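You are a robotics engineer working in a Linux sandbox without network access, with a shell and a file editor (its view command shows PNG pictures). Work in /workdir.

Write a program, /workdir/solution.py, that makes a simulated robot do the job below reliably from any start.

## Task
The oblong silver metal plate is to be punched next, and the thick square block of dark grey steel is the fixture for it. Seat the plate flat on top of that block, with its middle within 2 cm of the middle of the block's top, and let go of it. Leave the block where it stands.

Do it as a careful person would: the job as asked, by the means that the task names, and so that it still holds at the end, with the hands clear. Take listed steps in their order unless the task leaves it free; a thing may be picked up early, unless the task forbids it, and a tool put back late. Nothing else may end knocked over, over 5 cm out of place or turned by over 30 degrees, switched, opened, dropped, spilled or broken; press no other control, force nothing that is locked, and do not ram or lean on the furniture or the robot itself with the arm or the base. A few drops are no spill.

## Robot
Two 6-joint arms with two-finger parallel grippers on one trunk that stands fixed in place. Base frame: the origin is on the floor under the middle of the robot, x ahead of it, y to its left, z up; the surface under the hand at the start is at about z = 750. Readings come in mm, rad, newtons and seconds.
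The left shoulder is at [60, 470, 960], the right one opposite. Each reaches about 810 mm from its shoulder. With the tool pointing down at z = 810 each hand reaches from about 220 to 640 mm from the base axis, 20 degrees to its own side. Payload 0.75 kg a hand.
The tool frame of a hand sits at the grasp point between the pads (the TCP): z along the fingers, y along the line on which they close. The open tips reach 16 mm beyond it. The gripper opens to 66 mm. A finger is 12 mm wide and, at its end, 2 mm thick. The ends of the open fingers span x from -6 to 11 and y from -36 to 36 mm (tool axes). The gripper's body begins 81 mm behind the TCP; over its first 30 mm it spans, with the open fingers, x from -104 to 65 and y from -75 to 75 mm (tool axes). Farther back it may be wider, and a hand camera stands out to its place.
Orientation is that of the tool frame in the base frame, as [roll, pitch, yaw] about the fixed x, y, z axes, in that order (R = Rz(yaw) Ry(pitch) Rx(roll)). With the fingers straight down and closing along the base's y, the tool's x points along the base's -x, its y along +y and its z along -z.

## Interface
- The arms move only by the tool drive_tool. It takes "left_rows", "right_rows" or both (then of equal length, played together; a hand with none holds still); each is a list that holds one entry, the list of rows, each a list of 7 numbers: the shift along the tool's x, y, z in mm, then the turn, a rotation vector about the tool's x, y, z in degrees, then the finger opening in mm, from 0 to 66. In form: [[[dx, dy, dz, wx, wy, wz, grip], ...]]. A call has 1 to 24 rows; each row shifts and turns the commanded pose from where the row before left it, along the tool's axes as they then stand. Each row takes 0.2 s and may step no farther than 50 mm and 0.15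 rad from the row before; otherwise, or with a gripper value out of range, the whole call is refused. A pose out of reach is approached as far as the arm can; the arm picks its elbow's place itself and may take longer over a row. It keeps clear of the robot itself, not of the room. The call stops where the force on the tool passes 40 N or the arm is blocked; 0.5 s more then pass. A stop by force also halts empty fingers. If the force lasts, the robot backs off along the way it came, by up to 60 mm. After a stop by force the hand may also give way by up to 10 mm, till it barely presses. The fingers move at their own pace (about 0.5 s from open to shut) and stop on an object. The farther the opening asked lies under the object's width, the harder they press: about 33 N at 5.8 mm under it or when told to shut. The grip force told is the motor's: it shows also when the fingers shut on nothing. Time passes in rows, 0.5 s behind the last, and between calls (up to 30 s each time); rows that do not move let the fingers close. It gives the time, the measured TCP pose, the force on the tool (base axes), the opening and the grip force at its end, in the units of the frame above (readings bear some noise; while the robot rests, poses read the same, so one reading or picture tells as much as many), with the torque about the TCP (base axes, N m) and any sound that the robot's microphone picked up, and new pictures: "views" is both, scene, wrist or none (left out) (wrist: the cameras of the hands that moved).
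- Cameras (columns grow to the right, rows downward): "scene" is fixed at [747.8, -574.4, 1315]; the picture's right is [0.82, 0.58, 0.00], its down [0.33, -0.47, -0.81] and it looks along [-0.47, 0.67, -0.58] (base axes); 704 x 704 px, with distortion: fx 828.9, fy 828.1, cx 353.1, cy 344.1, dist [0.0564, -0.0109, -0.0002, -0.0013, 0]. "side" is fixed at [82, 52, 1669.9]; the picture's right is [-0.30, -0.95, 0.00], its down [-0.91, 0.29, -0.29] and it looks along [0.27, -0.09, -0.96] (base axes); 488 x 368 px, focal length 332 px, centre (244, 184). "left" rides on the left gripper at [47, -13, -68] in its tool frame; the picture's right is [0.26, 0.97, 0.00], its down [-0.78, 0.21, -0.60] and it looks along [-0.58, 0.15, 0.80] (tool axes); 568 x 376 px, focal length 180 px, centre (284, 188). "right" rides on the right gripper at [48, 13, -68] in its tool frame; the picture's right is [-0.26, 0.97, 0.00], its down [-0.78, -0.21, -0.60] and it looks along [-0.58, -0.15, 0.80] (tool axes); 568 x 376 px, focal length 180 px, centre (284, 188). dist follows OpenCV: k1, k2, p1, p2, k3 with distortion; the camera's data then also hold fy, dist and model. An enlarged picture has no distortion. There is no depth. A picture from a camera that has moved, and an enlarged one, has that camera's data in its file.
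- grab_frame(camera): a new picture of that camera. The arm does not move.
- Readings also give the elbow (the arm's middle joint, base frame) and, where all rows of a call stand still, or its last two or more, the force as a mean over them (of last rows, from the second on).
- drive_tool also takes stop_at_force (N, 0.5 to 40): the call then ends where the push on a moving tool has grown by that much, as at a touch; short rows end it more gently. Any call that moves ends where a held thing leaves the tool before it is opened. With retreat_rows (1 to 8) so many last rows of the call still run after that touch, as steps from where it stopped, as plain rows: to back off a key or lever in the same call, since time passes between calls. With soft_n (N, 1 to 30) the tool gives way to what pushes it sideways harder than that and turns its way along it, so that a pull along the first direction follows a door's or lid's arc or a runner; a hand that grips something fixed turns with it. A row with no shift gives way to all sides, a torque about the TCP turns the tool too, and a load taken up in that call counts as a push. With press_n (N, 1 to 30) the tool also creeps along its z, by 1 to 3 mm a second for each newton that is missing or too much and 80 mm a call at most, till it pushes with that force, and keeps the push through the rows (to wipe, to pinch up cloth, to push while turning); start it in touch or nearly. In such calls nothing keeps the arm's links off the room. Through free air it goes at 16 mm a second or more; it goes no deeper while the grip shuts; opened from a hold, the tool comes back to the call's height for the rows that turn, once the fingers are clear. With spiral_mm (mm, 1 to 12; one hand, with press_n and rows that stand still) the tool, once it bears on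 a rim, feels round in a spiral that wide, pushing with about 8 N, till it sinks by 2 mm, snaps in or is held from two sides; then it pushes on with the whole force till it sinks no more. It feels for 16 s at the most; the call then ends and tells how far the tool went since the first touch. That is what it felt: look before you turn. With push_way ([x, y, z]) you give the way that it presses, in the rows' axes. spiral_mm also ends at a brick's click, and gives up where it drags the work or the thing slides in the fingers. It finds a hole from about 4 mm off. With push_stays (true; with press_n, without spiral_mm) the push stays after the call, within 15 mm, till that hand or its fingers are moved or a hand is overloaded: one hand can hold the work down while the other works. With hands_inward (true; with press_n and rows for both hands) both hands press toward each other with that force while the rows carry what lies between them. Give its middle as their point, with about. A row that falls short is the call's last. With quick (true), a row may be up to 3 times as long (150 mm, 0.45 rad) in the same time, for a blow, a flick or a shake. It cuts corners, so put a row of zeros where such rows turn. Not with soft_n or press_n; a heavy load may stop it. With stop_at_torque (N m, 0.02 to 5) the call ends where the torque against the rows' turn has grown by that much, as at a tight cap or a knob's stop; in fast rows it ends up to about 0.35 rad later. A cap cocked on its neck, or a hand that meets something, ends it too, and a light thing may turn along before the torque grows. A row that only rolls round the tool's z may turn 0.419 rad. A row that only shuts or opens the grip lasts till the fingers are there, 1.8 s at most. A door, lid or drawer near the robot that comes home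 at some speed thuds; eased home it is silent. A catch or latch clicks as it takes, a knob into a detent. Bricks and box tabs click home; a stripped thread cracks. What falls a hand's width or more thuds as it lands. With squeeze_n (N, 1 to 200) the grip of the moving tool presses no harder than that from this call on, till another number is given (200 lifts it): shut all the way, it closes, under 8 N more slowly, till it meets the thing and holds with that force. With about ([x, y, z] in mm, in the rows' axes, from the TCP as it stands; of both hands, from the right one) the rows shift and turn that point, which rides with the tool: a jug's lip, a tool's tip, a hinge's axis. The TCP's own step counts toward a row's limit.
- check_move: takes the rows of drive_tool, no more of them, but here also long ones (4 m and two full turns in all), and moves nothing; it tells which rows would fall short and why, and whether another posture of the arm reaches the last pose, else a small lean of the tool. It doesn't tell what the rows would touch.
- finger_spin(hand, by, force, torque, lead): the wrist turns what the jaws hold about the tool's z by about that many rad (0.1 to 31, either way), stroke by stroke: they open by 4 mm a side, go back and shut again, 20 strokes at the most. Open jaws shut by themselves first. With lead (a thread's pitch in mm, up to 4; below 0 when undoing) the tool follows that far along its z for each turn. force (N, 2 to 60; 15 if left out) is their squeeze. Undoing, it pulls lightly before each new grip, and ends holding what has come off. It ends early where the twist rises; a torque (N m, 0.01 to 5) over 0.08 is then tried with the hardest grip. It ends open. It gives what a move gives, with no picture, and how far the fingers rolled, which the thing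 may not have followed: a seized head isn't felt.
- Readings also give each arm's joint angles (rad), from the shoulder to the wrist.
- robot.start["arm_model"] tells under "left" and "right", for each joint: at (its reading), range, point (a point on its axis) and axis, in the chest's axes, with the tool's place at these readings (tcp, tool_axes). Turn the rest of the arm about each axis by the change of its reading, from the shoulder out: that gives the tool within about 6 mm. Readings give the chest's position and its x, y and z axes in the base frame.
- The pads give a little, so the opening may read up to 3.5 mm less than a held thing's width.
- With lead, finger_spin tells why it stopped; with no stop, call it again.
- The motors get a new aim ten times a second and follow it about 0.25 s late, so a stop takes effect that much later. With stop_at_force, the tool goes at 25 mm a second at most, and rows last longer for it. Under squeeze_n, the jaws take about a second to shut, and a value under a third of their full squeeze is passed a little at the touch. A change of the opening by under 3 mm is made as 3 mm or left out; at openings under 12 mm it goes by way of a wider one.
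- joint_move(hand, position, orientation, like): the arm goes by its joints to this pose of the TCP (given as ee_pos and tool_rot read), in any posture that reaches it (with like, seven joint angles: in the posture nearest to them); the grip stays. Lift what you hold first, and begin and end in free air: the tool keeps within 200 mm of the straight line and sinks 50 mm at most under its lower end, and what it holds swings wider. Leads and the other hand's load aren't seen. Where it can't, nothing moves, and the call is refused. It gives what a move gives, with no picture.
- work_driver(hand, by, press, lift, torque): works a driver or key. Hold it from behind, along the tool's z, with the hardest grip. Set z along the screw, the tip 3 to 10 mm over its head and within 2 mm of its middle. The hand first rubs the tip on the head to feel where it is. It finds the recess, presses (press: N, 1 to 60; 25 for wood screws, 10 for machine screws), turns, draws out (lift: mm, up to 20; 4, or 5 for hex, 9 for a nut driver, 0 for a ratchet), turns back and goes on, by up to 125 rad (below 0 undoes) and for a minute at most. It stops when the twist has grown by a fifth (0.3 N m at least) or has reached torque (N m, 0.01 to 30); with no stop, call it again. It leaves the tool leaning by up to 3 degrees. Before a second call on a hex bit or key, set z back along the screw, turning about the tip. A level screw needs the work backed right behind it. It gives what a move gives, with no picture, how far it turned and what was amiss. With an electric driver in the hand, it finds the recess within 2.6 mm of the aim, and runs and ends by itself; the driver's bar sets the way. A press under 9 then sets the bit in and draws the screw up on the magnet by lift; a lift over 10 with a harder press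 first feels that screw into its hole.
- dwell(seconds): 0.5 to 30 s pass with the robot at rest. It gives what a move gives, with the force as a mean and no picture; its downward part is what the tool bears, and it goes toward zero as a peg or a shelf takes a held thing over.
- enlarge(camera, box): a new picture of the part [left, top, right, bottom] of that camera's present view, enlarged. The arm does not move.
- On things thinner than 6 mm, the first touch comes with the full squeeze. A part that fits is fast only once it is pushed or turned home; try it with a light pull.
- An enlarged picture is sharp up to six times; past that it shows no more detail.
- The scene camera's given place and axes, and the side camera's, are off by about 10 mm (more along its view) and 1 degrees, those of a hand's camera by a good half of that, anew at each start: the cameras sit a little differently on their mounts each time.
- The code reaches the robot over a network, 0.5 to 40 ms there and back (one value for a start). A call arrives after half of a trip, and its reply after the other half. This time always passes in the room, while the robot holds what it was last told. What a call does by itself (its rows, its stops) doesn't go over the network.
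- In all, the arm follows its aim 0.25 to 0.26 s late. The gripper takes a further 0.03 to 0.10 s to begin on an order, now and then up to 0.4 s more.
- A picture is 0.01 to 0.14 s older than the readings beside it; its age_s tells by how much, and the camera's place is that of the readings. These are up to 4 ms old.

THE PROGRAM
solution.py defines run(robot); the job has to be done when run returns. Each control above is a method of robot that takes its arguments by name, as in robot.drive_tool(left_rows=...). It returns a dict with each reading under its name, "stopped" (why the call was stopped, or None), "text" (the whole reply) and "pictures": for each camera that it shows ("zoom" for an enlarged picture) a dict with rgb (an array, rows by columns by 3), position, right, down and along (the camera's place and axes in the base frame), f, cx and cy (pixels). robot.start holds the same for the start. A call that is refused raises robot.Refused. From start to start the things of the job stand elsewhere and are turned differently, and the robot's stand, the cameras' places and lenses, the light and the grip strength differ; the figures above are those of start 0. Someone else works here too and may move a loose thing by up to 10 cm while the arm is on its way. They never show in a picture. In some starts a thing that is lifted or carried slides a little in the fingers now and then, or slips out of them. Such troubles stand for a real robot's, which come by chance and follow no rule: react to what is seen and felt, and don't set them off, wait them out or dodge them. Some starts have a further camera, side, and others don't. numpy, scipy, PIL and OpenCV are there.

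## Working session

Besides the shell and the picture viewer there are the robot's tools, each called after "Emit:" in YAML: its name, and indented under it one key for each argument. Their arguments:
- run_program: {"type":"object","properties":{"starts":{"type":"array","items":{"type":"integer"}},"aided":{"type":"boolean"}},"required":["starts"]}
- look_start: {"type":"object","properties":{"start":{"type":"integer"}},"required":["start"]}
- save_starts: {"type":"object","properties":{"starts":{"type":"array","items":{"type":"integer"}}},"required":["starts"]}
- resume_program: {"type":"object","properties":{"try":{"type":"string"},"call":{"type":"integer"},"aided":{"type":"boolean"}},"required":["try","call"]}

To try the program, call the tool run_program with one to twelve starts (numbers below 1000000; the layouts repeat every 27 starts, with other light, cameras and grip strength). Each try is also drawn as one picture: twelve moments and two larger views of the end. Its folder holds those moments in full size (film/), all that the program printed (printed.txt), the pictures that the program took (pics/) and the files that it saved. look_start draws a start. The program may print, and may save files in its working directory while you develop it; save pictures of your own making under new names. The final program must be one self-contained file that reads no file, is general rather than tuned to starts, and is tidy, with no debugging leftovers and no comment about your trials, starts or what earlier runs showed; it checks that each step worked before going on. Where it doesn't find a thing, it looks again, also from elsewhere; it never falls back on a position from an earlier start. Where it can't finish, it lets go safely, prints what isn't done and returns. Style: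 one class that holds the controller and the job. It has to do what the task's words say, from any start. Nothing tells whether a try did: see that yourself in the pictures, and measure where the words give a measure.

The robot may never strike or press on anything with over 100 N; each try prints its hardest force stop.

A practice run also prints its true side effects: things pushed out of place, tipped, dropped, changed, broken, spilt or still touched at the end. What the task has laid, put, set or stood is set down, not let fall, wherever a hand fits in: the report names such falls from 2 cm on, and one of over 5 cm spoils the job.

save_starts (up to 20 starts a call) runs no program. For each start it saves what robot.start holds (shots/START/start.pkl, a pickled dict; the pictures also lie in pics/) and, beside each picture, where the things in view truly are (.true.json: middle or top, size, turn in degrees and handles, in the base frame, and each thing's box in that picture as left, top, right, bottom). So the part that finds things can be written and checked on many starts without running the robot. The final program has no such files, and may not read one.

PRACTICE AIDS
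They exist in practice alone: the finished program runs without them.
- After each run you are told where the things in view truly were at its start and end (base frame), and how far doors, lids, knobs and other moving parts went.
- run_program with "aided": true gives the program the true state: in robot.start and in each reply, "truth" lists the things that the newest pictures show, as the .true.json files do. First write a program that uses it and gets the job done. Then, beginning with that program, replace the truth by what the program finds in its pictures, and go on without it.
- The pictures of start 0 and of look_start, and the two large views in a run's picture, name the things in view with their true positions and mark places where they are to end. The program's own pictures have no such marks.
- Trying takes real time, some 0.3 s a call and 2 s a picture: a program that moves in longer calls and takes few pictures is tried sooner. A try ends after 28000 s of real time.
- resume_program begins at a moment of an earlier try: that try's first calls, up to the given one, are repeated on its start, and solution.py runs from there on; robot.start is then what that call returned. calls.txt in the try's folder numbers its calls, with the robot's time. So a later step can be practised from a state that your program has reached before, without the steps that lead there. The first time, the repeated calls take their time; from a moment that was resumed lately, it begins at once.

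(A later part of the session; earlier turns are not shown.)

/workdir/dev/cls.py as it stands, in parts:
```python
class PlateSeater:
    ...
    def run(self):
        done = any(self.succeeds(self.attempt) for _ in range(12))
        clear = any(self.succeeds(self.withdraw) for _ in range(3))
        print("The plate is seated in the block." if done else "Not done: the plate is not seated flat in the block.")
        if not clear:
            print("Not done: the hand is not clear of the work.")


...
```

Emit:
run_program:
  starts: [54,62,61,43,50,84]
  aided: true

```text
start 54: the program ran to its end; ended at 248 s after 236 calls; force stops 0; side effects: none; picture: runs/040_start54/film.png
truly, at the start (base frame, mm): oblong blank backup plate middle [583.0, -148.0, 753.0], turned 143.0 degrees; punching block seat top [259.0, 98.0, 767.0], turned -58.0 degrees; spray bottle trigger middle [210.0, -838.0, 975.0], turned to -0.0 degrees (shut 0.0, open 20.0); spray bottle middle [210.0, -875.0, 885.0], turned -90.0 degrees; rubber stamp middle [460.0, -730.0, 790.0], turned -90.0 degrees; sponge middle [340.0, -875.0, 766.0]; ink pad middle [463.0, -865.0, 759.0], turned -90.0 degrees; chip card reader middle [500.0, -616.0, 771.0], turned 180.0 degrees; steel punching block middle [259.0, 98.0, 760.0], turned -148.0 degrees; ink pad lid middle [537.0, -865.0, 753.0], turned to 180.0 degrees (shut 0.0, open 180.0); white charging plug middle [511.0, -535.0, 754.0], turned 90.0 degrees; laminated guide board middle [507.0, 230.0, 752.0], turned 180.0 degrees; voucher card middle [615.0, -760.0, 751.0], turned 180.0 degrees; red display wedge middle [444.0, -85.0, 759.0], turned 180.0 degrees; teal chip card middle [620.0, -630.0, 753.0],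 turned 180.0 degrees; blue card tray middle [620.0, -630.0, 756.0], turned 180.0 degrees
truly, at the end (base frame, mm): oblong blank backup plate middle [260.0, 100.0, 770.0], turned -147.0 degrees; punching block seat top [259.0, 100.0, 767.0], turned -57.0 degrees; white charging plug middle [511.0, -535.0, 754.0], turned 90.0 degrees; automatic centre punch middle [533.0, 495.0, 758.0], turned 180.0 degrees; chip card reader middle [500.0, -616.0, 771.0], turned 180.0 degrees; round power plug middle [509.0, -335.0, 755.0], turned 90.0 degrees; microfibre cloth middle [316.0, 669.0, 753.0], its own corners [[145.0, 833.0, 753.0], [154.0, 509.0, 754.0], [477.0, 512.0, 754.0], [468.0, 835.0, 755.0]], 100% lying open; white charging lead middle [622.0, -490.0, 753.0]; round power lead middle [622.0, -381.0, 753.0]; rubber stamp middle [460.0, -730.0, 790.0], turned -90.0 degrees; grey plate tray middle [640.0, 435.0, 757.0], turned 180.0 degrees; black touchscreen wallet middle [516.0, -237.0, 756.0], turned -169.0 degrees; yellow washer tray middle [640.0, 550.0, 757.0], turned 180.0 degrees; laminated guide board middle [507.0, 230.0, 752.0], turned 180.0 degrees; teal chip card middle [620.0, -630.0, 753.0], turned 180.0 degrees; blue card tray middle [620.0, -630.0, 756.0], turned 180.0 degrees
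truly, parts that move: spray bottle trigger turns from 0 (shut) to 20 (open) degrees: -0 at the start, -0 to -0 on the way, -0 at the end; ink pad lid turns from 0 (shut) to 180 (open) degrees: 180 at the start, 180 to 180 on the way, 180 at the end; cased miner fan turns from 0 (shut) to 360 (open) degrees: 0 at the start, 0 to 0 on the way, 0 at the end; wallet on key slides from 0 (shut) to 1 (open) mm: -0 at the start, -0 to -0 on the way, -0 at the end; wallet ok key slides from 0 (shut) to 1 (open) mm: -0 at the start, -0 to -0 on the way, -0 at the end; wallet down key slides from 0 (shut) to 1 (open) mm: -0 at the start, -0 to -0 on the way, -0 at the end; wallet f key slides from 0 (shut) to 1 (open) mm: -0 at the start, -0 to -0 on the way, -0 at the end; wallet delete key slides from 0 (shut) to 1 (open) mm: -0 at the start, -0 to -0 on the way, -0 at the end
Setback: the arm was stopped: stopped in row 1 (right hand): the held thing left the tool; the commanded pose is now the measured one.
Setback: the arm was stopped: stopped in row 1 (right hand): the held thing left the tool; the commanded pose is now the measured one.
Setback: the arm was stopped: stopped in row 1 (right hand): the held thing left the tool; the commanded pose is now the measured one.
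Setback: the arm was stopped: stopped in row 1 (right hand): the held thing left the tool; the commanded pose is now the measured one.
The plate is seated in the block.
calls 236 time 248.4

start 62: the program ran to its end; ended at 186 s after 173 calls; force stops 0; side effects: none; picture: runs/040_start62/film.png
truly, at the start (base frame, mm): oblong blank backup plate middle [583.0, -48.0, 753.0], turned 143.0 degrees; punching block seat top [244.0, 152.0, 767.0], turned -117.0 degrees; touchscreen wallet side button middle [481.0, -107.0, 757.0], slid to -0.0 (shut 0.0, open 0.0); black touchscreen wallet middle [516.0, -137.0, 756.0], turned -169.0 degrees; orange opening pick middle [527.0, -104.0, 751.0], turned 176.0 degrees; red display wedge middle [444.0, 15.0, 759.0], turned 180.0 degrees; round power plug middle [509.0, -235.0, 755.0], turned 90.0 degrees; clear usb dongle middle [558.0, -77.0, 755.0], turned 68.0 degrees; steel punching block middle [244.0, 152.0, 760.0], turned 153.0 degrees; handwritten note card middle [595.0, -129.0, 751.0], turned -176.0 degrees; laminated guide board middle [507.0, 330.0, 752.0], turned 180.0 degrees; signer select button middle [659.0, -39.0, 769.0], slid to -0.0 (shut 0.0, open 0.0); round power lead middle [622.0, -281.0, 753.0]; clear keypad wallet middle [684.0, -158.0, 759.0], turned -178.0 degrees; plain washer middle [678.0, -88.0, 752.0], turned 180.0 degrees; blue signer board middle [682.0, -39.0, 759.0], turned 179.0 degrees
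truly, at the end (base frame, mm): oblong blank backup plate middle [245.0, 150.0, 770.0], turned 153.0 degrees; punching block seat top [244.0, 151.0, 767.0], turned -117.0 degrees; chip card reader middle [500.0, -516.0, 771.0], turned 180.0 degrees; white charging plug middle [511.0, -435.0, 754.0], turned 90.0 degrees; rubber stamp middle [460.0, -630.0, 790.0], turned -90.0 degrees; laminated guide board middle [507.0, 330.0, 752.0], turned 180.0 degrees; automatic centre punch middle [533.0, 595.0, 758.0], turned 180.0 degrees; spray bottle trigger middle [210.0, -738.0, 975.0], turned to -0.0 degrees (shut 0.0, open 20.0); teal chip card middle [620.0, -530.0, 753.0], turned 180.0 degrees; blue card tray middle [620.0, -530.0, 756.0], turned 180.0 degrees; white charging lead middle [622.0, -390.0, 753.0]; grey plate tray middle [640.0, 535.0, 757.0], turned 180.0 degrees; grey node computer middle [637.0, 342.0, 772.0], turned 178.0 degrees; round power plug middle [509.0, -235.0, 755.0], turned 90.0 degrees; spare washer middle [609.0, 634.0, 754.0], turned -95.0 degrees; round power lead middle [622.0, -281.0, 753.0]
truly, parts that move: touchscreen wallet side button slides from 0 (shut) to 0 (open) mm: -0 at the start, -0 to -0 on the way, -0 at the end; signer select button slides from 0 (shut) to 0 (open) mm: -0 at the start, -0 to -0 on the way, -0 at the end; cased miner fan turns from 0 (shut) to 360 (open) degrees: 0 at the start, 0 to 0 on the way, 0 at the end; wallet on key slides from 0 (shut) to 1 (open) mm: -0 at the start, -0 to -0 on the way, -0 at the end; wallet ok key slides from 0 (shut) to 1 (open) mm: -0 at the start, -0 to -0 on the way, -0 at the end; wallet down key slides from 0 (shut) to 1 (open) mm: -0 at the start, -0 to -0 on the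 way, -0 at the end; wallet f key slides from 0 (shut) to 1 (open) mm: -0 at the start, -0 to -0 on the way, -0 at the end; wallet delete key slides from 0 (shut) to 1 (open) mm: -0 at the start, -0 to -0 on the way, -0 at the end
Setback: the plate is not seen where it was.
The plate is seated in the block.
calls 173 time 185.5

start 61: the program ran to its end; ended at 179 s after 176 calls; force stops 0; side effects: none; picture: runs/040_start61/film.png
truly, at the start (base frame, mm): oblong blank backup plate middle [583.0, -48.0, 753.0], turned 143.0 degrees; punching block seat top [339.0, 137.0, 767.0], turned 41.0 degrees; red display wedge middle [444.0, 15.0, 759.0], turned 180.0 degrees; steel punching block middle [339.0, 137.0, 760.0], turned -49.0 degrees; touchscreen wallet side button middle [481.0, -107.0, 757.0], slid to -0.0 (shut 0.0, open 0.0); black touchscreen wallet middle [516.0, -137.0, 756.0], turned -169.0 degrees; orange opening pick middle [527.0, -104.0, 751.0], turned 176.0 degrees; laminated guide board middle [507.0, 330.0, 752.0], turned 180.0 degrees; round power plug middle [509.0, -235.0, 755.0], turned 90.0 degrees; clear usb dongle middle [558.0, -77.0, 755.0], turned 68.0 degrees; handwritten note card middle [595.0, -129.0, 751.0], turned -176.0 degrees; grey node computer middle [637.0, 342.0, 772.0], turned 178.0 degrees; cased miner middle [640.0, 88.0, 772.0], turned -165.0 degrees; cased miner fan middle [661.0, 94.0, 784.0], turned to 0.0 degrees (shut 0.0, open 360.0); wallet on key middle [669.0, -129.0, 766.0], slid to -0.0 (shut 0.0, open 1.0); wallet ok key middle [670.0, -139.0, 766.0], slid to -0.0 (shut 0.0, open 1.0)
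truly, at the end (base frame, mm): oblong blank backup plate middle [341.0, 135.0, 770.0], turned 41.0 degrees; punching block seat top [341.0, 135.0, 767.0], turned 41.0 degrees; chip card reader middle [500.0, -516.0, 771.0], turned 180.0 degrees; white charging plug middle [511.0, -435.0, 754.0], turned 90.0 degrees; rubber stamp middle [460.0, -630.0, 790.0], turned -90.0 degrees; automatic centre punch middle [533.0, 595.0, 758.0], turned 180.0 degrees; laminated guide board middle [507.0, 330.0, 752.0], turned 180.0 degrees; spray bottle trigger middle [210.0, -738.0, 975.0], turned to -0.0 degrees (shut 0.0, open 20.0); teal chip card middle [620.0, -530.0, 753.0], turned 180.0 degrees; blue card tray middle [620.0, -530.0, 756.0], turned 180.0 degrees; grey plate tray middle [640.0, 535.0, 757.0], turned 180.0 degrees; white charging lead middle [622.0, -390.0, 753.0]; grey node computer middle [637.0, 342.0, 772.0], turned 178.0 degrees; spare washer middle [609.0, 634.0, 754.0], turned -95.0 degrees; round power plug middle [509.0, -235.0, 755.0], turned 90.0 degrees; spare washer middle [609.0, 666.0, 754.0], turned -146.0 degrees
truly, parts that move: touchscreen wallet side button slides from 0 (shut) to 0 (open) mm: -0 at the start, -0 to -0 on the way, -0 at the end; cased miner fan turns from 0 (shut) to 360 (open) degrees: 0 at the start, 0 to 0 on the way, 0 at the end; wallet on key slides from 0 (shut) to 1 (open) mm: -0 at the start, -0 to -0 on the way, -0 at the end; wallet ok key slides from 0 (shut) to 1 (open) mm: -0 at the start, -0 to -0 on the way, -0 at the end; cased miner reset button slides from 0 (shut) to 1 (open) mm: -0 at the start, -0 to -0 on the way, -0 at the end; wallet down key slides from 0 (shut) to 1 (open) mm: -0 at the start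, -0 to -0 on the way, -0 at the end; wallet f key slides from 0 (shut) to 1 (open) mm: -0 at the start, -0 to -0 on the way, -0 at the end; wallet delete key slides from 0 (shut) to 1 (open) mm: -0 at the start, -0 to -0 on the way, -0 at the end
Setback: the plate is not seen where it was.
Setback: the plate is not seen where it was.
The plate is seated in the block.
calls 176 time 178.8

start 43: the program ran to its end; ended at 124 s after 123 calls; force stops 0; side effects: none; picture: runs/040_start43/film.png
truly, at the start (base frame, mm): oblong blank backup plate middle [583.0, -148.0, 753.0], turned 143.0 degrees; punching block seat top [312.0, 35.0, 767.0], turned -179.0 degrees; steel punching block middle [312.0, 35.0, 760.0], turned 91.0 degrees; touchscreen wallet side button middle [481.0, -207.0, 757.0], slid to -0.0 (shut 0.0, open 0.0); black touchscreen wallet middle [516.0, -237.0, 756.0], turned -169.0 degrees; round power plug middle [509.0, -335.0, 755.0], turned 90.0 degrees; laminated guide board middle [507.0, 230.0, 752.0], turned 180.0 degrees; orange opening pick middle [527.0, -204.0, 751.0], turned 176.0 degrees; clear usb dongle middle [558.0, -177.0, 755.0], turned 68.0 degrees; red display wedge middle [444.0, -85.0, 759.0], turned 180.0 degrees; handwritten note card middle [595.0, -229.0, 751.0], turned -176.0 degrees; grey node computer middle [637.0, 242.0, 772.0], turned 178.0 degrees; round power lead middle [622.0, -381.0, 753.0]; cased miner middle [640.0, -12.0, 772.0], turned -165.0 degrees; cased miner fan middle [661.0, -6.0, 784.0], turned to 0.0 degrees (shut 0.0, open 360.0); wallet down key middle [670.0, -250.0, 766.0], slid to -0.0 (shut 0.0, open 1.0)
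truly, at the end (base frame, mm): oblong blank backup plate middle [312.0, 37.0, 770.0], turned -179.0 degrees; punching block seat top [313.0, 37.0, 767.0], turned -179.0 degrees; automatic centre punch middle [533.0, 495.0, 758.0], turned 180.0 degrees; white charging plug middle [511.0, -535.0, 754.0], turned 90.0 degrees; chip card reader middle [500.0, -616.0, 771.0], turned 180.0 degrees; round power plug middle [509.0, -335.0, 755.0], turned 90.0 degrees; microfibre cloth middle [316.0, 669.0, 753.0], its own corners [[145.0, 833.0, 753.0], [154.0, 509.0, 754.0], [477.0, 512.0, 754.0], [468.0, 835.0, 755.0]], 100% lying open; white charging lead middle [622.0, -490.0, 753.0]; rubber stamp middle [460.0, -730.0, 790.0], turned -90.0 degrees; grey plate tray middle [640.0, 435.0, 757.0], turned 180.0 degrees; round power lead middle [622.0, -381.0, 753.0]; spare washer middle [640.0, 534.0, 754.0], turned -112.0 degrees; yellow washer tray middle [640.0, 550.0, 757.0], turned 180.0 degrees; spare washer middle [640.0, 566.0, 754.0], turned -163.0 degrees; black touchscreen wallet middle [516.0, -237.0, 756.0], turned -169.0 degrees; laminated guide board middle [507.0, 230.0, 752.0], turned 180.0 degrees
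truly, parts that move: touchscreen wallet side button slides from 0 (shut) to 0 (open) mm: -0 at the start, -0 to -0 on the way, -0 at the end; cased miner fan turns from 0 (shut) to 360 (open) degrees: 0 at the start, 0 to 0 on the way, 0 at the end; wallet down key slides from 0 (shut) to 1 (open) mm: -0 at the start, -0 to -0 on the way, -0 at the end; wallet on key slides from 0 (shut) to 1 (open) mm: -0 at the start, -0 to -0 on the way, -0 at the end; wallet ok key slides from 0 (shut) to 1 (open) mm: -0 at the start, -0 to -0 on the way, -0 at the end; wallet f key slides from 0 (shut) to 1 (open) mm: -0 at the start, -0 to -0 on the way, -0 at the end; wallet delete key slides from 0 (shut) to 1 (open) mm: -0 at the start, -0 to -0 on the way, -0 at the end; wallet up key slides from 0 (shut) to 1 (open) mm: -0 at the start, -0 to -0 on the way, -0 at the end
Setback: the arm was stopped: stopped in row 1 (right hand): the held thing left the tool; the commanded pose is now the measured one.
The plate is seated in the block.
calls 123 time 124.3

start 50: the program ran to its end; ended at 107 s after 107 calls; force stops 0; side effects: none; picture: runs/040_start50/film.png
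truly, at the start (base frame, mm): oblong blank backup plate middle [633.0, -148.0, 753.0], turned 143.0 degrees; punching block seat top [316.0, -6.0, 767.0], turned 84.0 degrees; steel punching block middle [316.0, -6.0, 760.0], turned -6.0 degrees; round power plug middle [559.0, -335.0, 755.0], turned 90.0 degrees; black touchscreen wallet middle [566.0, -237.0, 756.0], turned -169.0 degrees; orange opening pick middle [577.0, -204.0, 751.0], turned 176.0 degrees; red display wedge middle [494.0, -85.0, 759.0], turned 180.0 degrees; clear usb dongle middle [608.0, -177.0, 755.0], turned 68.0 degrees; handwritten note card middle [645.0, -229.0, 751.0], turned -176.0 degrees; laminated guide board middle [557.0, 230.0, 752.0], turned 180.0 degrees; white charging plug middle [561.0, -535.0, 754.0], turned 90.0 degrees; round power lead middle [672.0, -381.0, 753.0]; wallet down key middle [720.0, -250.0, 766.0], slid to -0.0 (shut 0.0, open 1.0); wallet ok key middle [720.0, -239.0, 766.0], slid to -0.0 (shut 0.0, open 1.0); wallet on key middle [719.0, -229.0, 766.0], slid to -0.0 (shut 0.0, open 1.0); wallet up key middle [731.0, -249.0, 766.0], slid to -0.0 (shut 0.0, open 1.0)
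truly, at the end (base frame, mm): oblong blank backup plate middle [316.0, -6.0, 770.0], turned 84.0 degrees; punching block seat top [316.0, -6.0, 767.0], turned 84.0 degrees; white charging plug middle [561.0, -535.0, 754.0], turned 90.0 degrees; chip card reader middle [550.0, -616.0, 771.0], turned 180.0 degrees; automatic centre punch middle [583.0, 495.0, 758.0], turned 180.0 degrees; microfibre cloth middle [366.0, 669.0, 753.0], its own corners [[195.0, 833.0, 753.0], [204.0, 509.0, 754.0], [527.0, 512.0, 754.0], [518.0, 835.0, 755.0]], 100% lying open; round power plug middle [559.0, -335.0, 755.0], turned 90.0 degrees; rubber stamp middle [510.0, -730.0, 790.0], turned -90.0 degrees; white charging lead middle [672.0, -490.0, 753.0]; spare washer middle [659.0, 534.0, 754.0], turned -95.0 degrees; round power lead middle [672.0, -381.0, 753.0]; spare washer middle [659.0, 566.0, 754.0], turned -146.0 degrees; black touchscreen wallet middle [566.0, -237.0, 756.0], turned -169.0 degrees; laminated guide board middle [557.0, 230.0, 752.0], turned 180.0 degrees; grey plate tray middle [690.0, 435.0, 757.0], turned 180.0 degrees; spare washer middle [690.0, 534.0, 754.0], turned -112.0 degrees
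truly, parts that move: wallet down key slides from 0 (shut) to 1 (open) mm: -0 at the start, -0 to -0 on the way, -0 at the end; wallet ok key slides from 0 (shut) to 1 (open) mm: -0 at the start, -0 to -0 on the way, -0 at the end; wallet on key slides from 0 (shut) to 1 (open) mm: -0 at the start, -0 to -0 on the way, -0 at the end; wallet up key slides from 0 (shut) to 1 (open) mm: -0 at the start, -0 to -0 on the way, -0 at the end; wallet f key slides from 0 (shut) to 1 (open) mm: -0 at the start, -0 to -0 on the way, -0 at the end; wallet delete key slides from 0 (shut) to 1 (open) mm: -0 at the start, -0 to -0 on the way, -0 at the end; wallet e key slides from 0 (shut) to 1 (open) mm: -0 at the start, -0 to -0 on the way, -0 at the end; wallet zero key slides from 0 (shut) to 1 (open) mm: -0 at the start, -0 to -0 on the way, -0 at the end
The plate is seated in the block.
calls 107 time 107.3

start 84: the program ran to its end; ended at 148 s after 147 calls; force stops 0; side effects: none; picture: runs/040_start84/film.png
truly, at the start (base frame, mm): oblong blank backup plate middle [583.0, -98.0, 753.0], turned 143.0 degrees; punching block seat top [314.0, 145.0, 767.0], turned 110.0 degrees; spray bottle trigger middle [210.0, -788.0, 975.0], turned to -0.0 degrees (shut 0.0, open 20.0); steel punching block middle [314.0, 145.0, 760.0], turned 20.0 degrees; spray bottle middle [210.0, -825.0, 885.0], turned -90.0 degrees; rubber stamp middle [460.0, -680.0, 790.0], turned -90.0 degrees; sponge middle [340.0, -825.0, 766.0]; ink pad middle [463.0, -815.0, 759.0], turned -90.0 degrees; red display wedge middle [444.0, -35.0, 759.0], turned 180.0 degrees; chip card reader middle [500.0, -566.0, 771.0], turned 180.0 degrees; laminated guide board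 middle [507.0, 280.0, 752.0], turned 180.0 degrees; ink pad lid middle [537.0, -815.0, 753.0], turned to 180.0 degrees (shut 0.0, open 180.0); white charging plug middle [511.0, -485.0, 754.0], turned 90.0 degrees; voucher card middle [615.0, -710.0, 751.0], turned 180.0 degrees; cased miner middle [640.0, 38.0, 772.0], turned -165.0 degrees; cased miner fan middle [661.0, 44.0, 784.0], turned to 0.0 degrees (shut 0.0, open 360.0)
truly, at the end (base frame, mm): oblong blank backup plate middle [316.0, 142.0, 770.0], turned -160.0 degrees; punching block seat top [316.0, 142.0, 767.0], turned 110.0 degrees; white charging plug middle [511.0, -485.0, 754.0], turned 90.0 degrees; chip card reader middle [500.0, -566.0, 771.0], turned 180.0 degrees; automatic centre punch middle [533.0, 545.0, 758.0], turned 180.0 degrees; rubber stamp middle [460.0, -680.0, 790.0], turned -90.0 degrees; laminated guide board middle [507.0, 280.0, 752.0], turned 180.0 degrees; round power plug middle [509.0, -285.0, 755.0], turned 90.0 degrees; white charging lead middle [622.0, -440.0, 753.0]; grey plate tray middle [640.0, 485.0, 757.0], turned 180.0 degrees; teal chip card middle [620.0, -580.0, 753.0], turned 180.0 degrees; blue card tray middle [620.0, -580.0, 756.0], turned 180.0 degrees; round power lead middle [622.0, -331.0, 753.0]; grey node computer middle [637.0, 292.0, 772.0], turned 178.0 degrees; yellow washer tray middle [640.0, 600.0, 757.0], turned 180.0 degrees; spray bottle trigger middle [210.0, -788.0, 975.0], turned to -0.0 degrees (shut 0.0, open 20.0)
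truly, parts that move: spray bottle trigger turns from 0 (shut) to 20 (open) degrees: -0 at the start, -0 to -0 on the way, -0 at the end; ink pad lid turns from 0 (shut) to 180 (open) degrees: 180 at the start, 180 to 180 on the way, 180 at the end; cased miner fan turns from 0 (shut) to 360 (open) degrees: 0 at the start, 0 to 0 on the way, 0 at the end; wallet ok key slides from 0 (shut) to 1 (open) mm: -0 at the start, -0 to -0 on the way, -0 at the end; wallet on key slides from 0 (shut) to 1 (open) mm: -0 at the start, -0 to -0 on the way, -0 at the end; wallet down key slides from 0 (shut) to 1 (open) mm: -0 at the start, -0 to -0 on the way, -0 at the end; wallet f key slides from 0 (shut) to 1 (open) mm: -0 at the start, -0 to -0 on the way, -0 at the end; wallet delete key slides from 0 (shut) to 1 (open) mm: -0 at the start, -0 to -0 on the way, -0 at the end
The plate is seated in the block.
calls 147 time 148.4
```

```bash
cd /workdir; grep keys runs/040_start54/trace.txt | cut -c1-400; grep -B4 -A1 'Setback' runs/040_start54/trace.txt | cut -c1-190; for s in 61 62; do echo "--- $s"; grep -B5 -A6 'Setback' runs/040_start$s/trace.txt | cut -c1-190; done; cat dev/last.sh; dev/last.sh 040
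```

```text
  keys grab_frame ['stopped', 'text', 'taken', 'truth', 'pictures']
  keys enlarge ['stopped', 'text', '6.04 times; it has an f, cx and cy of its own', 'truth', 'pictures']
  creep 12 True left [-0.8  0.8 -6.3] [-0.2  0.1 -0.1] F [13.7, 6.6, 10.3]
  grip 0 39.6 24.5
  see#41 right plate P [ 597.2 -142.8  788.8] [142.8   2.4  -1.2] tip [-1.7  0.2  5.5] TRUE [596.0, -149.0, 768.0] 142.0 4 B [259.0, 98.0] -148.0
[41 47s] == carry right
Setback: the arm was stopped: stopped in row 1 (right hand): the held thing left the tool; the commanded pose is now the measured one.
[43 50s] == inspect block right
--
  creep 6 False left [ 1.3 -0.5 -0.3] [ 0.5 -0.6 -0.1] F [-15.5, -7.9, 4.7]
    free 4.6 steps -1.7/-1.4/5.6 -1.4/-0.1/5.5 -1.4/-2.0/4.9 -1.6/-0.3/9.0
  creep 4 True left [-0.8  0.  -6. ] [ 0.2 -0.   0. ] F [-9.0, -4.0, 9.2]
  grip 0 39.2 24.9
Setback: the arm was stopped: stopped in row 1 (right hand): the held thing left the tool; the commanded pose is now the measured one.
[70 81s] == inspect block right
--
  creep 7 False left [-0.6  0.6 -1.8] [ 0.2  0.3 -0.1] F [-2.0, 0.0, 6.1]
    free 4.5 steps -1.2/-0.7/5.2 -1.5/-0.7/4.5 -1.7/-1.3/4.5 -1.7/-2.3/5.4 -1.4/-0.3/8.1 -0.6/0.0/9.1
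  creep 6 True left [ 0.6  0.  -6. ] [ 0.  -0.1  0. ] F [-5.1, -2.2, 9.3]
  grip 0 39.6 24.8
Setback: the arm was stopped: stopped in row 1 (right hand): the held thing left the tool; the commanded pose is now the measured one.
[100 115s] == inspect block right
--
  creep 12 False left [-0.9  0.7 -6. ] [ 0.1  0.2 -0. ] F [-1.4, -0.8, 6.2]
  grip 0 39.2 24.9
  see#136 right plate P [ 626.  -143.7  796.2] [141.4   1.6  -2.9] tip [-3.9  0.2 -1.7] TRUE [626.0, -148.0, 763.0] 139.0 23 B [259.0, 98.0] -148.0
[136 151s] == carry right
Setback: the arm was stopped: stopped in row 1 (right hand): the held thing left the tool; the commanded pose is now the measured one.
[138 154s] == inspect block right
--- 61
  grip 56.0 56.1 0.1
  move [332.  28. 863.] lean 19 miss [ 1.4 -2.1  1.5] [-0.4 -0.2 -0.1] push 4.5 F [-0.5, -1.4, 4.7]
  see#80 left plate P [323.2   5.5 753.9] [175.9   0.3  -0.8] TRUE [331.0, -6.0, 752.0] 178.0 0 B [339.0, 137.0] -49.0
  move [332.  12. 810.] lean 19 miss [-0.9  1.4 -1.3] [0.4 0.3 0.3] push 5.1 F [-9.6, 14.4, 3.7]
  see#82 left plate NONE at [323.2   5.5 753.9] TRUE [374.0, 61.0, 752.0] -179.0 0 B [339.0, 137.0] -49.0
Setback: the plate is not seen where it was.
[83 90s] == inspect block left
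  move [326. 155. 879.] lean 15 miss [ 1.8 -0.6  3. ] [-0.4 -0.4 -0.5] push -6.9 F [9.8, -12.1, -1.9]
  see#86 left block B [328.8 140.5 771.6] [39.  -0.5  0.8] TRUE [378.0, 67.0, 752.0] -179.0 0 B [339.0, 137.0] -49.0
[86 93s] == inspect plate left
  move [332.  18. 864.] lean 15 miss [-1.7  2.1 -2.6] [0.5 0.3 0.4] push 3.1 F [-11.0, 16.3, -0.7]
  see#89 left plate NONE at [374.7  77.7 755. ] TRUE [378.0, 67.0, 752.0] -179.0 0 B [339.0, 137.0] -49.0
--
  see#91 left plate NONE at [474.7  10.  755. ] TRUE [378.0, 67.0, 752.0] -179.0 0 B [339.0, 137.0] -49.0
  see#92 left plate NONE at [429.7 -72.5 755. ] TRUE [378.0, 67.0, 752.0] -179.0 0 B [339.0, 137.0] -49.0
  see#93 left plate NONE at [455.2  49.  755. ] TRUE [378.0, 67.0, 752.0] -179.0 0 B [339.0, 137.0] -49.0
  see#94 left plate NONE at [218.8 -56.7 755. ] TRUE [378.0, 67.0, 752.0] -179.0 0 B [339.0, 137.0] -49.0
  see#95 left plate NONE at [323.2   5.5 755. ] TRUE [378.0, 67.0, 752.0] -179.0 0 B [339.0, 137.0] -49.0
Setback: the plate is not seen where it was.
[95 96s] == locate plate left
  see#97 scene plate P [379.   48.2 749.8] [-178.8    0.7    0.5] TRUE [378.0, 67.0, 752.0] -179.0 0 B [339.0, 137.0] -49.0
[97 96s] == inspect block left
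  move [327. 156. 879.] lean 15 miss [ 3.3 -3.8  0.4] [-0.4  0.1 -0.3] push -6.5 F [10.0, -12.5, -1.6]
  see#100 left block B [328.4 141.  772.9] [38.9 -0.8  0.8] TRUE [378.0, 67.0, 752.0] -179.0 0 B [339.0, 137.0] -49.0
[100 101s] == inspect plate left
--- 62
  see#85 left plate P [376.3 -37.7 763.6] [178.8   2.6   2.2] TRUE [374.0, -22.0, 752.0] 179.0 0 B [244.0, 152.0] 153.0
  move [373. -17. 818.] lean 22 miss [ 0.7 -2.4 10.7] [-0.4 -0.3 -0.1] push 5.3 F [-10.9, 14.4, 3.4]
  see#87 left plate P [374.2 -36.4 762.9] [178.8   2.5   2.3] TRUE [374.0, -22.0, 752.0] 179.0 0 B [244.0, 152.0] 153.0
  move [372. -33. 786.] lean 22 miss [ 2.3 -1.5 -2. ] [-0.4 -0.4  0.3] push 3.4 F [-11.8, 17.4, 3.1]
  see#89 left plate NONE at [374.2 -36.4 762.9] TRUE [365.0, 28.0, 752.0] -178.0 0 B [244.0, 152.0] 153.0
Setback: the plate is not seen where it was.
[92 103s] == inspect block left
  move [216. 141. 880.] lean 15 miss [ 0.8 -0.6 -0.3] [-0.4 -0.3 -0.4] push -9.3 F [5.1, -13.2, -4.4]
  see#96 left block B [237.8 130.4 776.4] [61.2  3.  -2.1] TRUE [365.0, 28.0, 752.0] -178.0 0 B [244.0, 152.0] 153.0
[96 110s] == inspect plate left
  move [374.  -3. 862.] lean 20 miss [-3.2  2.7 -1.1] [0.5 0.7 0.2] push 3.0 F [-13.4, 15.9, -0.6]
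  see#99 left plate P [367.5  11.6 760.1] [-178.5    2.3    2.4] TRUE [365.0, 28.0, 752.0] -178.0 0 B [244.0, 152.0] 153.0
#!/bin/bash
# brief of the newest runs: last.sh 034
for r in runs/$1_*; do echo "== $r $(tail -1 $r/trace.txt)"; grep -v '^ *free' $r/trace.txt | awk '/Setback|Not done|set_aside/{print} /work_home/{f=1; print} /== (inspect|locate|pick)/{f=0} f&&/see#/' | sed 's/right block//; s/left block//; s/B \[[^]]*\] \[[^]]*\] rel/rel/' | cut -c1-150; done
== runs/040_start43 calls 123 time 124.3
Setback: the arm was stopped: stopped in row 1 (right hand): the held thing left the tool; the commanded pose is now the measured one.
[96 96s] == work_home right
  see#99  rel [-0.3  1.   3.4] [-0.2  3.9 -0.2] TRUE [311.0, 34.0, 771.0] -179.0 3 B [312.0, 35.0] 91.0
  see#120  rel [0.1 0.7 2.2] [-0.1  0.6 -0.1] TRUE [312.0, 37.0, 770.0] -179.0 0 B [313.0, 37.0] 91.0
== runs/040_start50 calls 107 time 107.3
[75 75s] == work_home right
  see#78  rel [-2.2 -0.8  3.4] [-0.2  3.6  0.1] TRUE [314.0, -6.0, 771.0] 84.0 4 B [316.0, -6.0] -6.0
  see#105  rel [ 0.1 -0.1  2.1] [ 0.4 -0.1  0.5] TRUE [316.0, -6.0, 770.0] 84.0 0 B [316.0, -6.0] -6.0
== runs/040_start54 calls 236 time 248.4
Setback: the arm was stopped: stopped in row 1 (right hand): the held thing left the tool; the commanded pose is now the measured one.
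Setback: the arm was stopped: stopped in row 1 (right hand): the held thing left the tool; the commanded pose is now the measured one.
Setback: the arm was stopped: stopped in row 1 (right hand): the held thing left the tool; the commanded pose is now the measured one.
Setback: the arm was stopped: stopped in row 1 (right hand): the held thing left the tool; the commanded pose is now the measured one.
[203 216s] == work_home right
  see#206  rel [-1.1 -0.8  3.7] [-0.4  4.4  0.2] TRUE [260.0, 97.0, 771.0] -148.0 4 B [259.0, 98.0] -148.0
  see#233  rel [ 0.3 -0.4  1.9] [-0.1  0.2  0.5] TRUE [260.0, 100.0, 770.0] -147.0 0 B [259.0, 100.0] -147.0
== runs/040_start61 calls 176 time 178.8
[34 37s] == set_aside right
Setback: the plate is not seen where it was.
Setback: the plate is not seen where it was.
[149 151s] == work_home left
  see#152  rel [-0.6 -0.1  2.6] [-0.2  3.2  0.3] TRUE [338.0, 138.0, 771.0] 41.0 3 B [339.0, 137.0] -49.0
  see#174  rel [0.3 0.1 1.4] [ 0.  -0.2  0.2] TRUE [341.0, 135.0, 770.0] 41.0 0 B [341.0, 135.0] -49.0
== runs/040_start62 calls 173 time 185.5
[38 42s] == set_aside right
Setback: the plate is not seen where it was.
[149 157s] == work_home left
  see#152  rel [-1.3 -0.2  3.5] [0.2 4.1 0.2] TRUE [245.0, 153.0, 771.0] 153.0 4 B [244.0, 152.0] 153.0
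  see#170  rel [0.  0.7 2.2] [ 0.2  0.3 -0.2] TRUE [245.0, 150.0, 770.0] 153.0 0 B [244.0, 151.0] 153.0
== runs/040_start84 calls 147 time 148.4
[44 47s] == set_aside right
[125 125s] == work_home left
  see#128  rel [-0.7  0.2  3.2] [-0.2  3.7  0. ] TRUE [314.0, 145.0, 771.0] -160.0 3 B [314.0, 144.0] 21.0
  see#145  rel [0.1 0.7 1.8] [ 0.1  0.1 -0.1] TRUE [316.0, 142.0, 770.0] -160.0 0 B [316.0, 142.0] 20.0
```

```bash
cd /workdir; ls runs/040_start54; sed -n '36,44p;66,72p' runs/040_start54/calls.txt | cut -c1-260; for f in runs/0[234]*/trace.txt; do n=$(grep -c 'left the tool\|did not come up' $f); p=$(grep -c '== pick' $f); g=$(grep 'grip 0 3' $f | awk '{printf "%s ",$4}'); [ $p -gt 0 ] && echo "${f:5:12} picks $p slips $n force $g tips $(grep -A1 'grip 0 3' $f | grep -o 'tip \[[^]]*\]' | tr '\n' ' ')"; done
```

```text
calls.txt
film
film.png
log.pkl
pics
printed.txt
sends.pkl
solution.py
trace.txt
36 43.6 s drive_tool
37 44.3 s drive_tool
38 45.4 s drive_tool
39 46.5 s drive_tool
40 47.2 s drive_tool
41 47.2 s enlarge
42 48.2 s drive_tool
43 49.5 s drive_tool
44 55.3 s drive_tool
66 76.3 s drive_tool
67 77.4 s drive_tool
68 78.3 s drive_tool
69 79.3 s drive_tool
70 81.4 s drive_tool
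71 87.2 s drive_tool
72 87.2 s grab_frame
029_start27/ picks 1 slips 0 force 25.1  tips tip [-5.2  0.4 -2.6] 
029_start33/ picks 1 slips 0 force 33.0  tips tip [-3.8  0.2 -2.9] 
029_start38/ picks 1 slips 0 force 32.7  tips tip [-3.   0.1 -3.1] 
029_start43/ picks 1 slips 0 force 33.6  tips tip [-4.3  0.2 -2.2] 
029_start45/ picks 1 slips 0 force 32.7  tips tip [-2.4  0.3 -3.8] 
029_start47/ picks 1 slips 0 force 33.2  tips tip [-2.5  0.2 -2.8] 
029_start50/ picks 1 slips 0 force 27.2  tips tip [-3.1  0.1 -3. ] 
029_start51/ picks 1 slips 0 force 33.0  tips tip [-3.7  0.4 -3.5] 
029_start53/ picks 1 slips 0 force 29.0  tips tip [-1.8  0.3 -2.6] 
038_start43/ picks 1 slips 0 force 32.6  tips tip [-6.1 -0.1 -2.5] 
038_start50/ picks 6 slips 2 force 27.2 27.0 27.4 27.1  tips tip [-2.6  0.1 -3. ] tip [-1.6  0.1 -2.8] tip [-1.4  0.1 -2.5] 
038_start54/ picks 10 slips 4 force 25.7 25.2 25.0 25.2 25.0 25.3 24.6 25.2 24.5 25.0  tips tip [-2.9  0.3 -2.6] tip [-2.2  0.3 -2.8] tip [-1.9  0.2 -3. ] tip [-2.4 -0.1 -3.4] tip [-2.9  0.  -4. ] tip [-2.5  0.1 -3.6] tip [-2.7  0.1 -7.7] tip [-2.3  0.2 -2.9] tip [-1.3  0.1 -3. ] 
038_start57/ picks 4 slips 3 force 32.9 33.0 32.7  tips tip [-1.9  0.3 -2.5] tip [-2.8  0.2 -2.9] 
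038_start61/ picks 2 slips 0 force 31.6 31.8  tips tip [-3.8  0.2 -3. ] tip [-6.1 -0.5 -3.1] 
038_start62/ picks 1 slips 0 force 32.8  tips tip [-4.7  0.2 -3. ] 
038_start67/ picks 2 slips 0 force 27.2 26.9  tips tip [-4.1  0.2 -2.8] tip [-6.1 -0.4 -2.3] 
038_start71/ picks 1 slips 0 force 33.2  tips tip [-2.7 -0.2 -2.8] 
040_start43/ picks 2 slips 1 force 32.6 32.9  tips tip [-3.   0.2 -2.3] 
040_start50/ picks 1 slips 0 force 27.2  tips tip [-3.1  0.1 -2.9] 
040_start54/ picks 5 slips 4 force 24.5 24.9 24.8 24.9 24.9  tips tip [-1.7  0.2  5.5] tip [-3.9  0.2 -1.7] tip [-4.4  0.2 -2.6] 
040_start61/ picks 3 slips 0 force 32.0 32.4  tips tip [-3.1  0.2 -2.9] tip [-4.3 -0.6 -3.5] 
040_start62/ picks 3 slips 0 force 32.8 32.8  tips tip [-3.3  0.2 -3. ] tip [-3.2 -0.4 -2.8] 
040_start84/ picks 2 slips 0 force 33.0 33.1  tips tip [-3.2  0.1 -3.1] tip [-5.1 -0.1 -3.3] 
```

```bash
cd /workdir; sed -i 's/for _ in range(12))/for _ in range(MOST_ATTEMPTS))/' dev/cls.py; sed -i 's/^MOST_NUDGES = 7 .*/&\nMOST_ATTEMPTS = 18/' dev/sol.py; sed -i "/keys {name}/d" dev/dbg.py; cat dev/sol.py dev/cls.py dev/dbg.py > solution.py; grep -n MOST_ATT solution.py
```

```text
44:MOST_ATTEMPTS = 18
872:        done = any(self.succeeds(self.attempt) for _ in range(MOST_ATTEMPTS))
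```

Emit:
run_program:
  starts: [85,86,87,88,89,90,91,92,93,94,95,96]
  aided: true

```text
start 85: the program ran to its end; ended at 107 s after 109 calls; force stops 0; side effects: none; picture: runs/041_start85/film.png
truly, at the start (base frame, mm): oblong blank backup plate middle [583.0, -98.0, 753.0], turned 143.0 degrees; punching block seat top [268.0, 124.0, 767.0], turned 4.0 degrees; spray bottle trigger middle [210.0, -788.0, 975.0], turned to -0.0 degrees (shut 0.0, open 20.0); spray bottle middle [210.0, -825.0, 885.0], turned -90.0 degrees; rubber stamp middle [460.0, -680.0, 790.0], turned -90.0 degrees; sponge middle [340.0, -825.0, 766.0]; ink pad middle [463.0, -815.0, 759.0], turned -90.0 degrees; laminated guide board middle [507.0, 280.0, 752.0], turned 180.0 degrees; steel punching block middle [268.0, 124.0, 760.0], turned -86.0 degrees; chip card reader middle [500.0, -566.0, 771.0], turned -180.0 degrees; ink pad lid middle [537.0, -815.0, 753.0], turned to 180.0 degrees (shut 0.0, open 180.0); grey node computer middle [637.0, 293.0, 772.0], turned 178.0 degrees; red display wedge middle [444.0, -35.0, 759.0], turned -180.0 degrees; voucher card middle [615.0, -710.0, 751.0], turned -180.0 degrees; white charging plug middle [511.0, -485.0, 754.0], turned 90.0 degrees; cased miner fan middle [661.0, 45.0, 784.0], turned to 0.0 degrees (shut 0.0, open 360.0)
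truly, at the end (base frame, mm): oblong blank backup plate middle [269.0, 124.0, 770.0], turned -176.0 degrees; punching block seat top [268.0, 124.0, 767.0], turned 4.0 degrees; white charging plug middle [511.0, -485.0, 754.0], turned 90.0 degrees; chip card reader middle [500.0, -566.0, 771.0], turned -180.0 degrees; automatic centre punch middle [533.0, 545.0, 758.0], turned 180.0 degrees; rubber stamp middle [460.0, -680.0, 790.0], turned -90.0 degrees; round power plug middle [510.0, -285.0, 755.0], turned 90.0 degrees; white charging lead middle [622.0, -439.0, 753.0]; laminated guide board middle [507.0, 280.0, 752.0], turned 180.0 degrees; teal chip card middle [620.0, -580.0, 753.0], turned 180.0 degrees; blue card tray middle [620.0, -580.0, 756.0], turned -180.0 degrees; grey plate tray middle [640.0, 485.0, 757.0], turned 180.0 degrees; round power lead middle [622.0, -331.0, 753.0]; microfibre cloth middle [316.0, 719.0, 753.0], its own corners [[145.0, 883.0, 753.0], [154.0, 559.0, 754.0], [477.0, 562.0, 754.0], [468.0, 885.0, 755.0]], 100% lying open; spare washer middle [640.0, 584.0, 754.0], turned -112.0 degrees; spray bottle trigger middle [210.0, -788.0, 975.0], turned to -0.0 degrees (shut 0.0, open 20.0)
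truly, parts that move: spray bottle trigger turns from 0 (shut) to 20 (open) degrees: -0 at the start, -0 to -0 on the way, -0 at the end; ink pad lid turns from 0 (shut) to 180 (open) degrees: 180 at the start, 180 to 180 on the way, 180 at the end; cased miner fan turns from 0 (shut) to 360 (open) degrees: 0 at the start, 0 to 0 on the way, 0 at the end; wallet on key slides from 0 (shut) to 1 (open) mm: -0 at the start, -0 to -0 on the way, -0 at the end; wallet ok key slides from 0 (shut) to 1 (open) mm: -0 at the start, -0 to -0 on the way, -0 at the end; wallet down key slides from 0 (shut) to 1 (open) mm: -0 at the start, -0 to -0 on the way, -0 at the end; wallet f key slides from 0 (shut) to 1 (open) mm: -0 at the start, -0 to -0 on the way, -0 at the end; wallet delete key slides from 0 (shut) to 1 (open) mm: -0 at the start, -0 to -0 on the way, -0 at the end
The plate is seated in the block.
calls 109 time 107.4

start 86: the program ran to its end; ended at 100 s after 98 calls; force stops 0; side effects: none; picture: runs/041_start86/film.png
truly, at the start (base frame, mm): oblong blank backup plate middle [633.0, -148.0, 753.0], turned 143.0 degrees; punching block seat top [309.0, 83.0, 767.0], turned 70.0 degrees; spray bottle trigger middle [260.0, -838.0, 975.0], turned to -0.0 degrees (shut 0.0, open 20.0); spray bottle middle [260.0, -875.0, 885.0], turned -90.0 degrees; steel punching block middle [309.0, 83.0, 760.0], turned -20.0 degrees; sponge middle [390.0, -875.0, 766.0]; rubber stamp middle [510.0, -730.0, 790.0], turned -90.0 degrees; ink pad middle [513.0, -865.0, 759.0], turned -90.0 degrees; chip card reader middle [550.0, -616.0, 771.0], turned -180.0 degrees; red display wedge middle [494.0, -85.0, 759.0], turned -180.0 degrees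; laminated guide board middle [557.0, 230.0, 752.0], turned 180.0 degrees; ink pad lid middle [587.0, -865.0, 753.0], turned to 180.0 degrees (shut 0.0, open 180.0); white charging plug middle [561.0, -535.0, 754.0], turned 90.0 degrees; voucher card middle [665.0, -760.0, 751.0], turned -180.0 degrees
truly, at the end (base frame, mm): oblong blank backup plate middle [310.0, 86.0, 770.0], turned 159.0 degrees; punching block seat top [310.0, 85.0, 767.0], turned 69.0 degrees; automatic centre punch middle [583.0, 495.0, 758.0], turned 180.0 degrees; white charging plug middle [561.0, -535.0, 754.0], turned 90.0 degrees; microfibre cloth middle [366.0, 669.0, 753.0], its own corners [[195.0, 833.0, 753.0], [204.0, 509.0, 754.0], [527.0, 512.0, 754.0], [518.0, 835.0, 755.0]], 100% lying open; chip card reader middle [550.0, -616.0, 771.0], turned -180.0 degrees; round power plug middle [560.0, -335.0, 755.0], turned 90.0 degrees; rubber stamp middle [510.0, -730.0, 790.0], turned -90.0 degrees; laminated guide board middle [557.0, 230.0, 752.0], turned 180.0 degrees; white charging lead middle [672.0, -489.0, 753.0]; black touchscreen wallet middle [566.0, -237.0, 756.0], turned -169.0 degrees; grey plate tray middle [690.0, 435.0, 757.0], turned 180.0 degrees; round power lead middle [672.0, -381.0, 753.0]; yellow washer tray middle [690.0, 550.0, 757.0], turned -180.0 degrees; spray bottle trigger middle [260.0, -838.0, 975.0], turned to -0.0 degrees (shut 0.0, open 20.0); teal chip card middle [670.0, -630.0, 753.0], turned 180.0 degrees
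truly, parts that move: spray bottle trigger turns from 0 (shut) to 20 (open) degrees: -0 at the start, -0 to -0 on the way, -0 at the end; ink pad lid turns from 0 (shut) to 180 (open) degrees: 180 at the start, 180 to 180 on the way, 180 at the end; cased miner fan turns from 0 (shut) to 360 (open) degrees: 0 at the start, 0 to 0 on the way, 0 at the end; wallet on key slides from 0 (shut) to 1 (open) mm: -0 at the start, -0 to -0 on the way, -0 at the end; wallet ok key slides from 0 (shut) to 1 (open) mm: -0 at the start, -0 to -0 on the way, -0 at the end; wallet f key slides from 0 (shut) to 1 (open) mm: -0 at the start, -0 to -0 on the way, -0 at the end; wallet down key slides from 0 (shut) to 1 (open) mm: -0 at the start, -0 to -0 on the way, -0 at the end; wallet delete key slides from 0 (shut) to 1 (open) mm: -0 at the start, -0 to -0 on the way, -0 at the end
The plate is seated in the block.
calls 98 time 100.4

start 87: the program ran to its end; ended at 116 s after 123 calls; force stops 0; side effects: none; picture: runs/041_start87/film.png
truly, at the start (base frame, mm): oblong blank backup plate middle [583.0, -98.0, 753.0], turned 143.0 degrees; punching block seat top [290.0, 101.0, 767.0], turned 174.0 degrees; steel punching block middle [290.0, 101.0, 760.0], turned 84.0 degrees; red display wedge middle [444.0, -35.0, 759.0], turned 180.0 degrees; black touchscreen wallet middle [516.0, -187.0, 756.0], turned -169.0 degrees; orange opening pick middle [527.0, -154.0, 751.0], turned 176.0 degrees; clear usb dongle middle [558.0, -127.0, 755.0], turned 68.0 degrees; round power plug middle [509.0, -285.0, 755.0], turned 90.0 degrees; laminated guide board middle [507.0, 280.0, 752.0], turned 180.0 degrees; handwritten note card middle [595.0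, -179.0, 751.0], turned -176.0 degrees; cased miner middle [640.0, 38.0, 772.0], turned -165.0 degrees; cased miner fan middle [661.0, 44.0, 784.0], turned to 0.0 degrees (shut 0.0, open 360.0); grey node computer middle [637.0, 292.0, 772.0], turned 178.0 degrees; wallet on key middle [669.0, -179.0, 766.0], slid to -0.0 (shut 0.0, open 1.0); wallet ok key middle [670.0, -189.0, 766.0], slid to -0.0 (shut 0.0, open 1.0); wallet down key middle [670.0, -200.0, 766.0], slid to -0.0 (shut 0.0, open 1.0)
truly, at the end (base frame, mm): oblong blank backup plate middle [289.0, 102.0, 770.0], turned 174.0 degrees; punching block seat top [290.0, 102.0, 767.0], turned 174.0 degrees; centre punch tip middle [473.0, 545.0, 758.0], slid to -0.0 (shut 0.0, open 12.0); white charging plug middle [511.0, -485.0, 754.0], turned 90.0 degrees; chip card reader middle [500.0, -566.0, 771.0], turned 180.0 degrees; automatic centre punch middle [533.0, 545.0, 758.0], turned 180.0 degrees; rubber stamp middle [460.0, -680.0, 790.0], turned -90.0 degrees; round power plug middle [509.0, -285.0, 755.0], turned 90.0 degrees; laminated guide board middle [507.0, 280.0, 752.0], turned 180.0 degrees; white charging lead middle [622.0, -440.0, 753.0]; spare washer middle [609.0, 584.0, 754.0], turned -95.0 degrees; teal chip card middle [620.0, -580.0, 753.0], turned 180.0 degrees; blue card tray middle [620.0, -580.0, 756.0], turned 180.0 degrees; grey plate tray middle [640.0, 485.0, 757.0], turned 180.0 degrees; round power lead middle [622.0, -331.0, 753.0]; spare washer middle [609.0, 616.0, 754.0], turned -146.0 degrees
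truly, parts that move: cased miner fan turns from 0 (shut) to 360 (open) degrees: 0 at the start, 0 to 0 on the way, 0 at the end; wallet on key slides from 0 (shut) to 1 (open) mm: -0 at the start, -0 to -0 on the way, -0 at the end; wallet ok key slides from 0 (shut) to 1 (open) mm: -0 at the start, -0 to -0 on the way, -0 at the end; wallet down key slides from 0 (shut) to 1 (open) mm: -0 at the start, -0 to -0 on the way, -0 at the end; centre punch tip slides from 0 (shut) to 12 (open) mm: -0 at the start, -0 to -0 on the way, -0 at the end; wallet f key slides from 0 (shut) to 1 (open) mm: -0 at the start, -0 to -0 on the way, -0 at the end; wallet delete key slides from 0 (shut) to 1 (open) mm: -0 at the start, -0 to -0 on the way, -0 at the end; wallet e key slides from 0 (shut) to 1 (open) mm: -0 at the start, -0 to -0 on the way, -0 at the end
The plate is seated in the block.
calls 123 time 116.1

start 88: the program ran to its end; ended at 137 s after 130 calls; force stops 0; side effects: none; picture: runs/041_start88/film.png
truly, at the start (base frame, mm): oblong blank backup plate middle [583.0, -48.0, 753.0], turned 143.0 degrees; punching block seat top [339.0, 137.0, 767.0], turned 41.0 degrees; black touchscreen wallet middle [516.0, -137.0, 756.0], turned -169.0 degrees; orange opening pick middle [527.0, -104.0, 751.0], turned 176.0 degrees; red display wedge middle [444.0, 15.0, 759.0], turned 180.0 degrees; round power plug middle [509.0, -235.0, 755.0], turned 90.0 degrees; clear usb dongle middle [558.0, -77.0, 755.0], turned 68.0 degrees; handwritten note card middle [595.0, -129.0, 751.0], turned -176.0 degrees; steel punching block middle [339.0, 137.0, 760.0], turned -49.0 degrees; wallet on key middle [669.0, -129.0, 766.0], slid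 to -0.0 (shut 0.0, open 1.0); wallet ok key middle [670.0, -139.0, 766.0], slid to -0.0 (shut 0.0, open 1.0); wallet down key middle [670.0, -150.0, 766.0], slid to -0.0 (shut 0.0, open 1.0); signer select button middle [659.0, -39.0, 769.0], slid to -0.0 (shut 0.0, open 0.0); round power lead middle [622.0, -281.0, 753.0]; wallet f key middle [680.0, -128.0, 766.0], slid to -0.0 (shut 0.0, open 1.0); wallet delete key middle [680.0, -139.0, 766.0], slid to -0.0 (shut 0.0, open 1.0)
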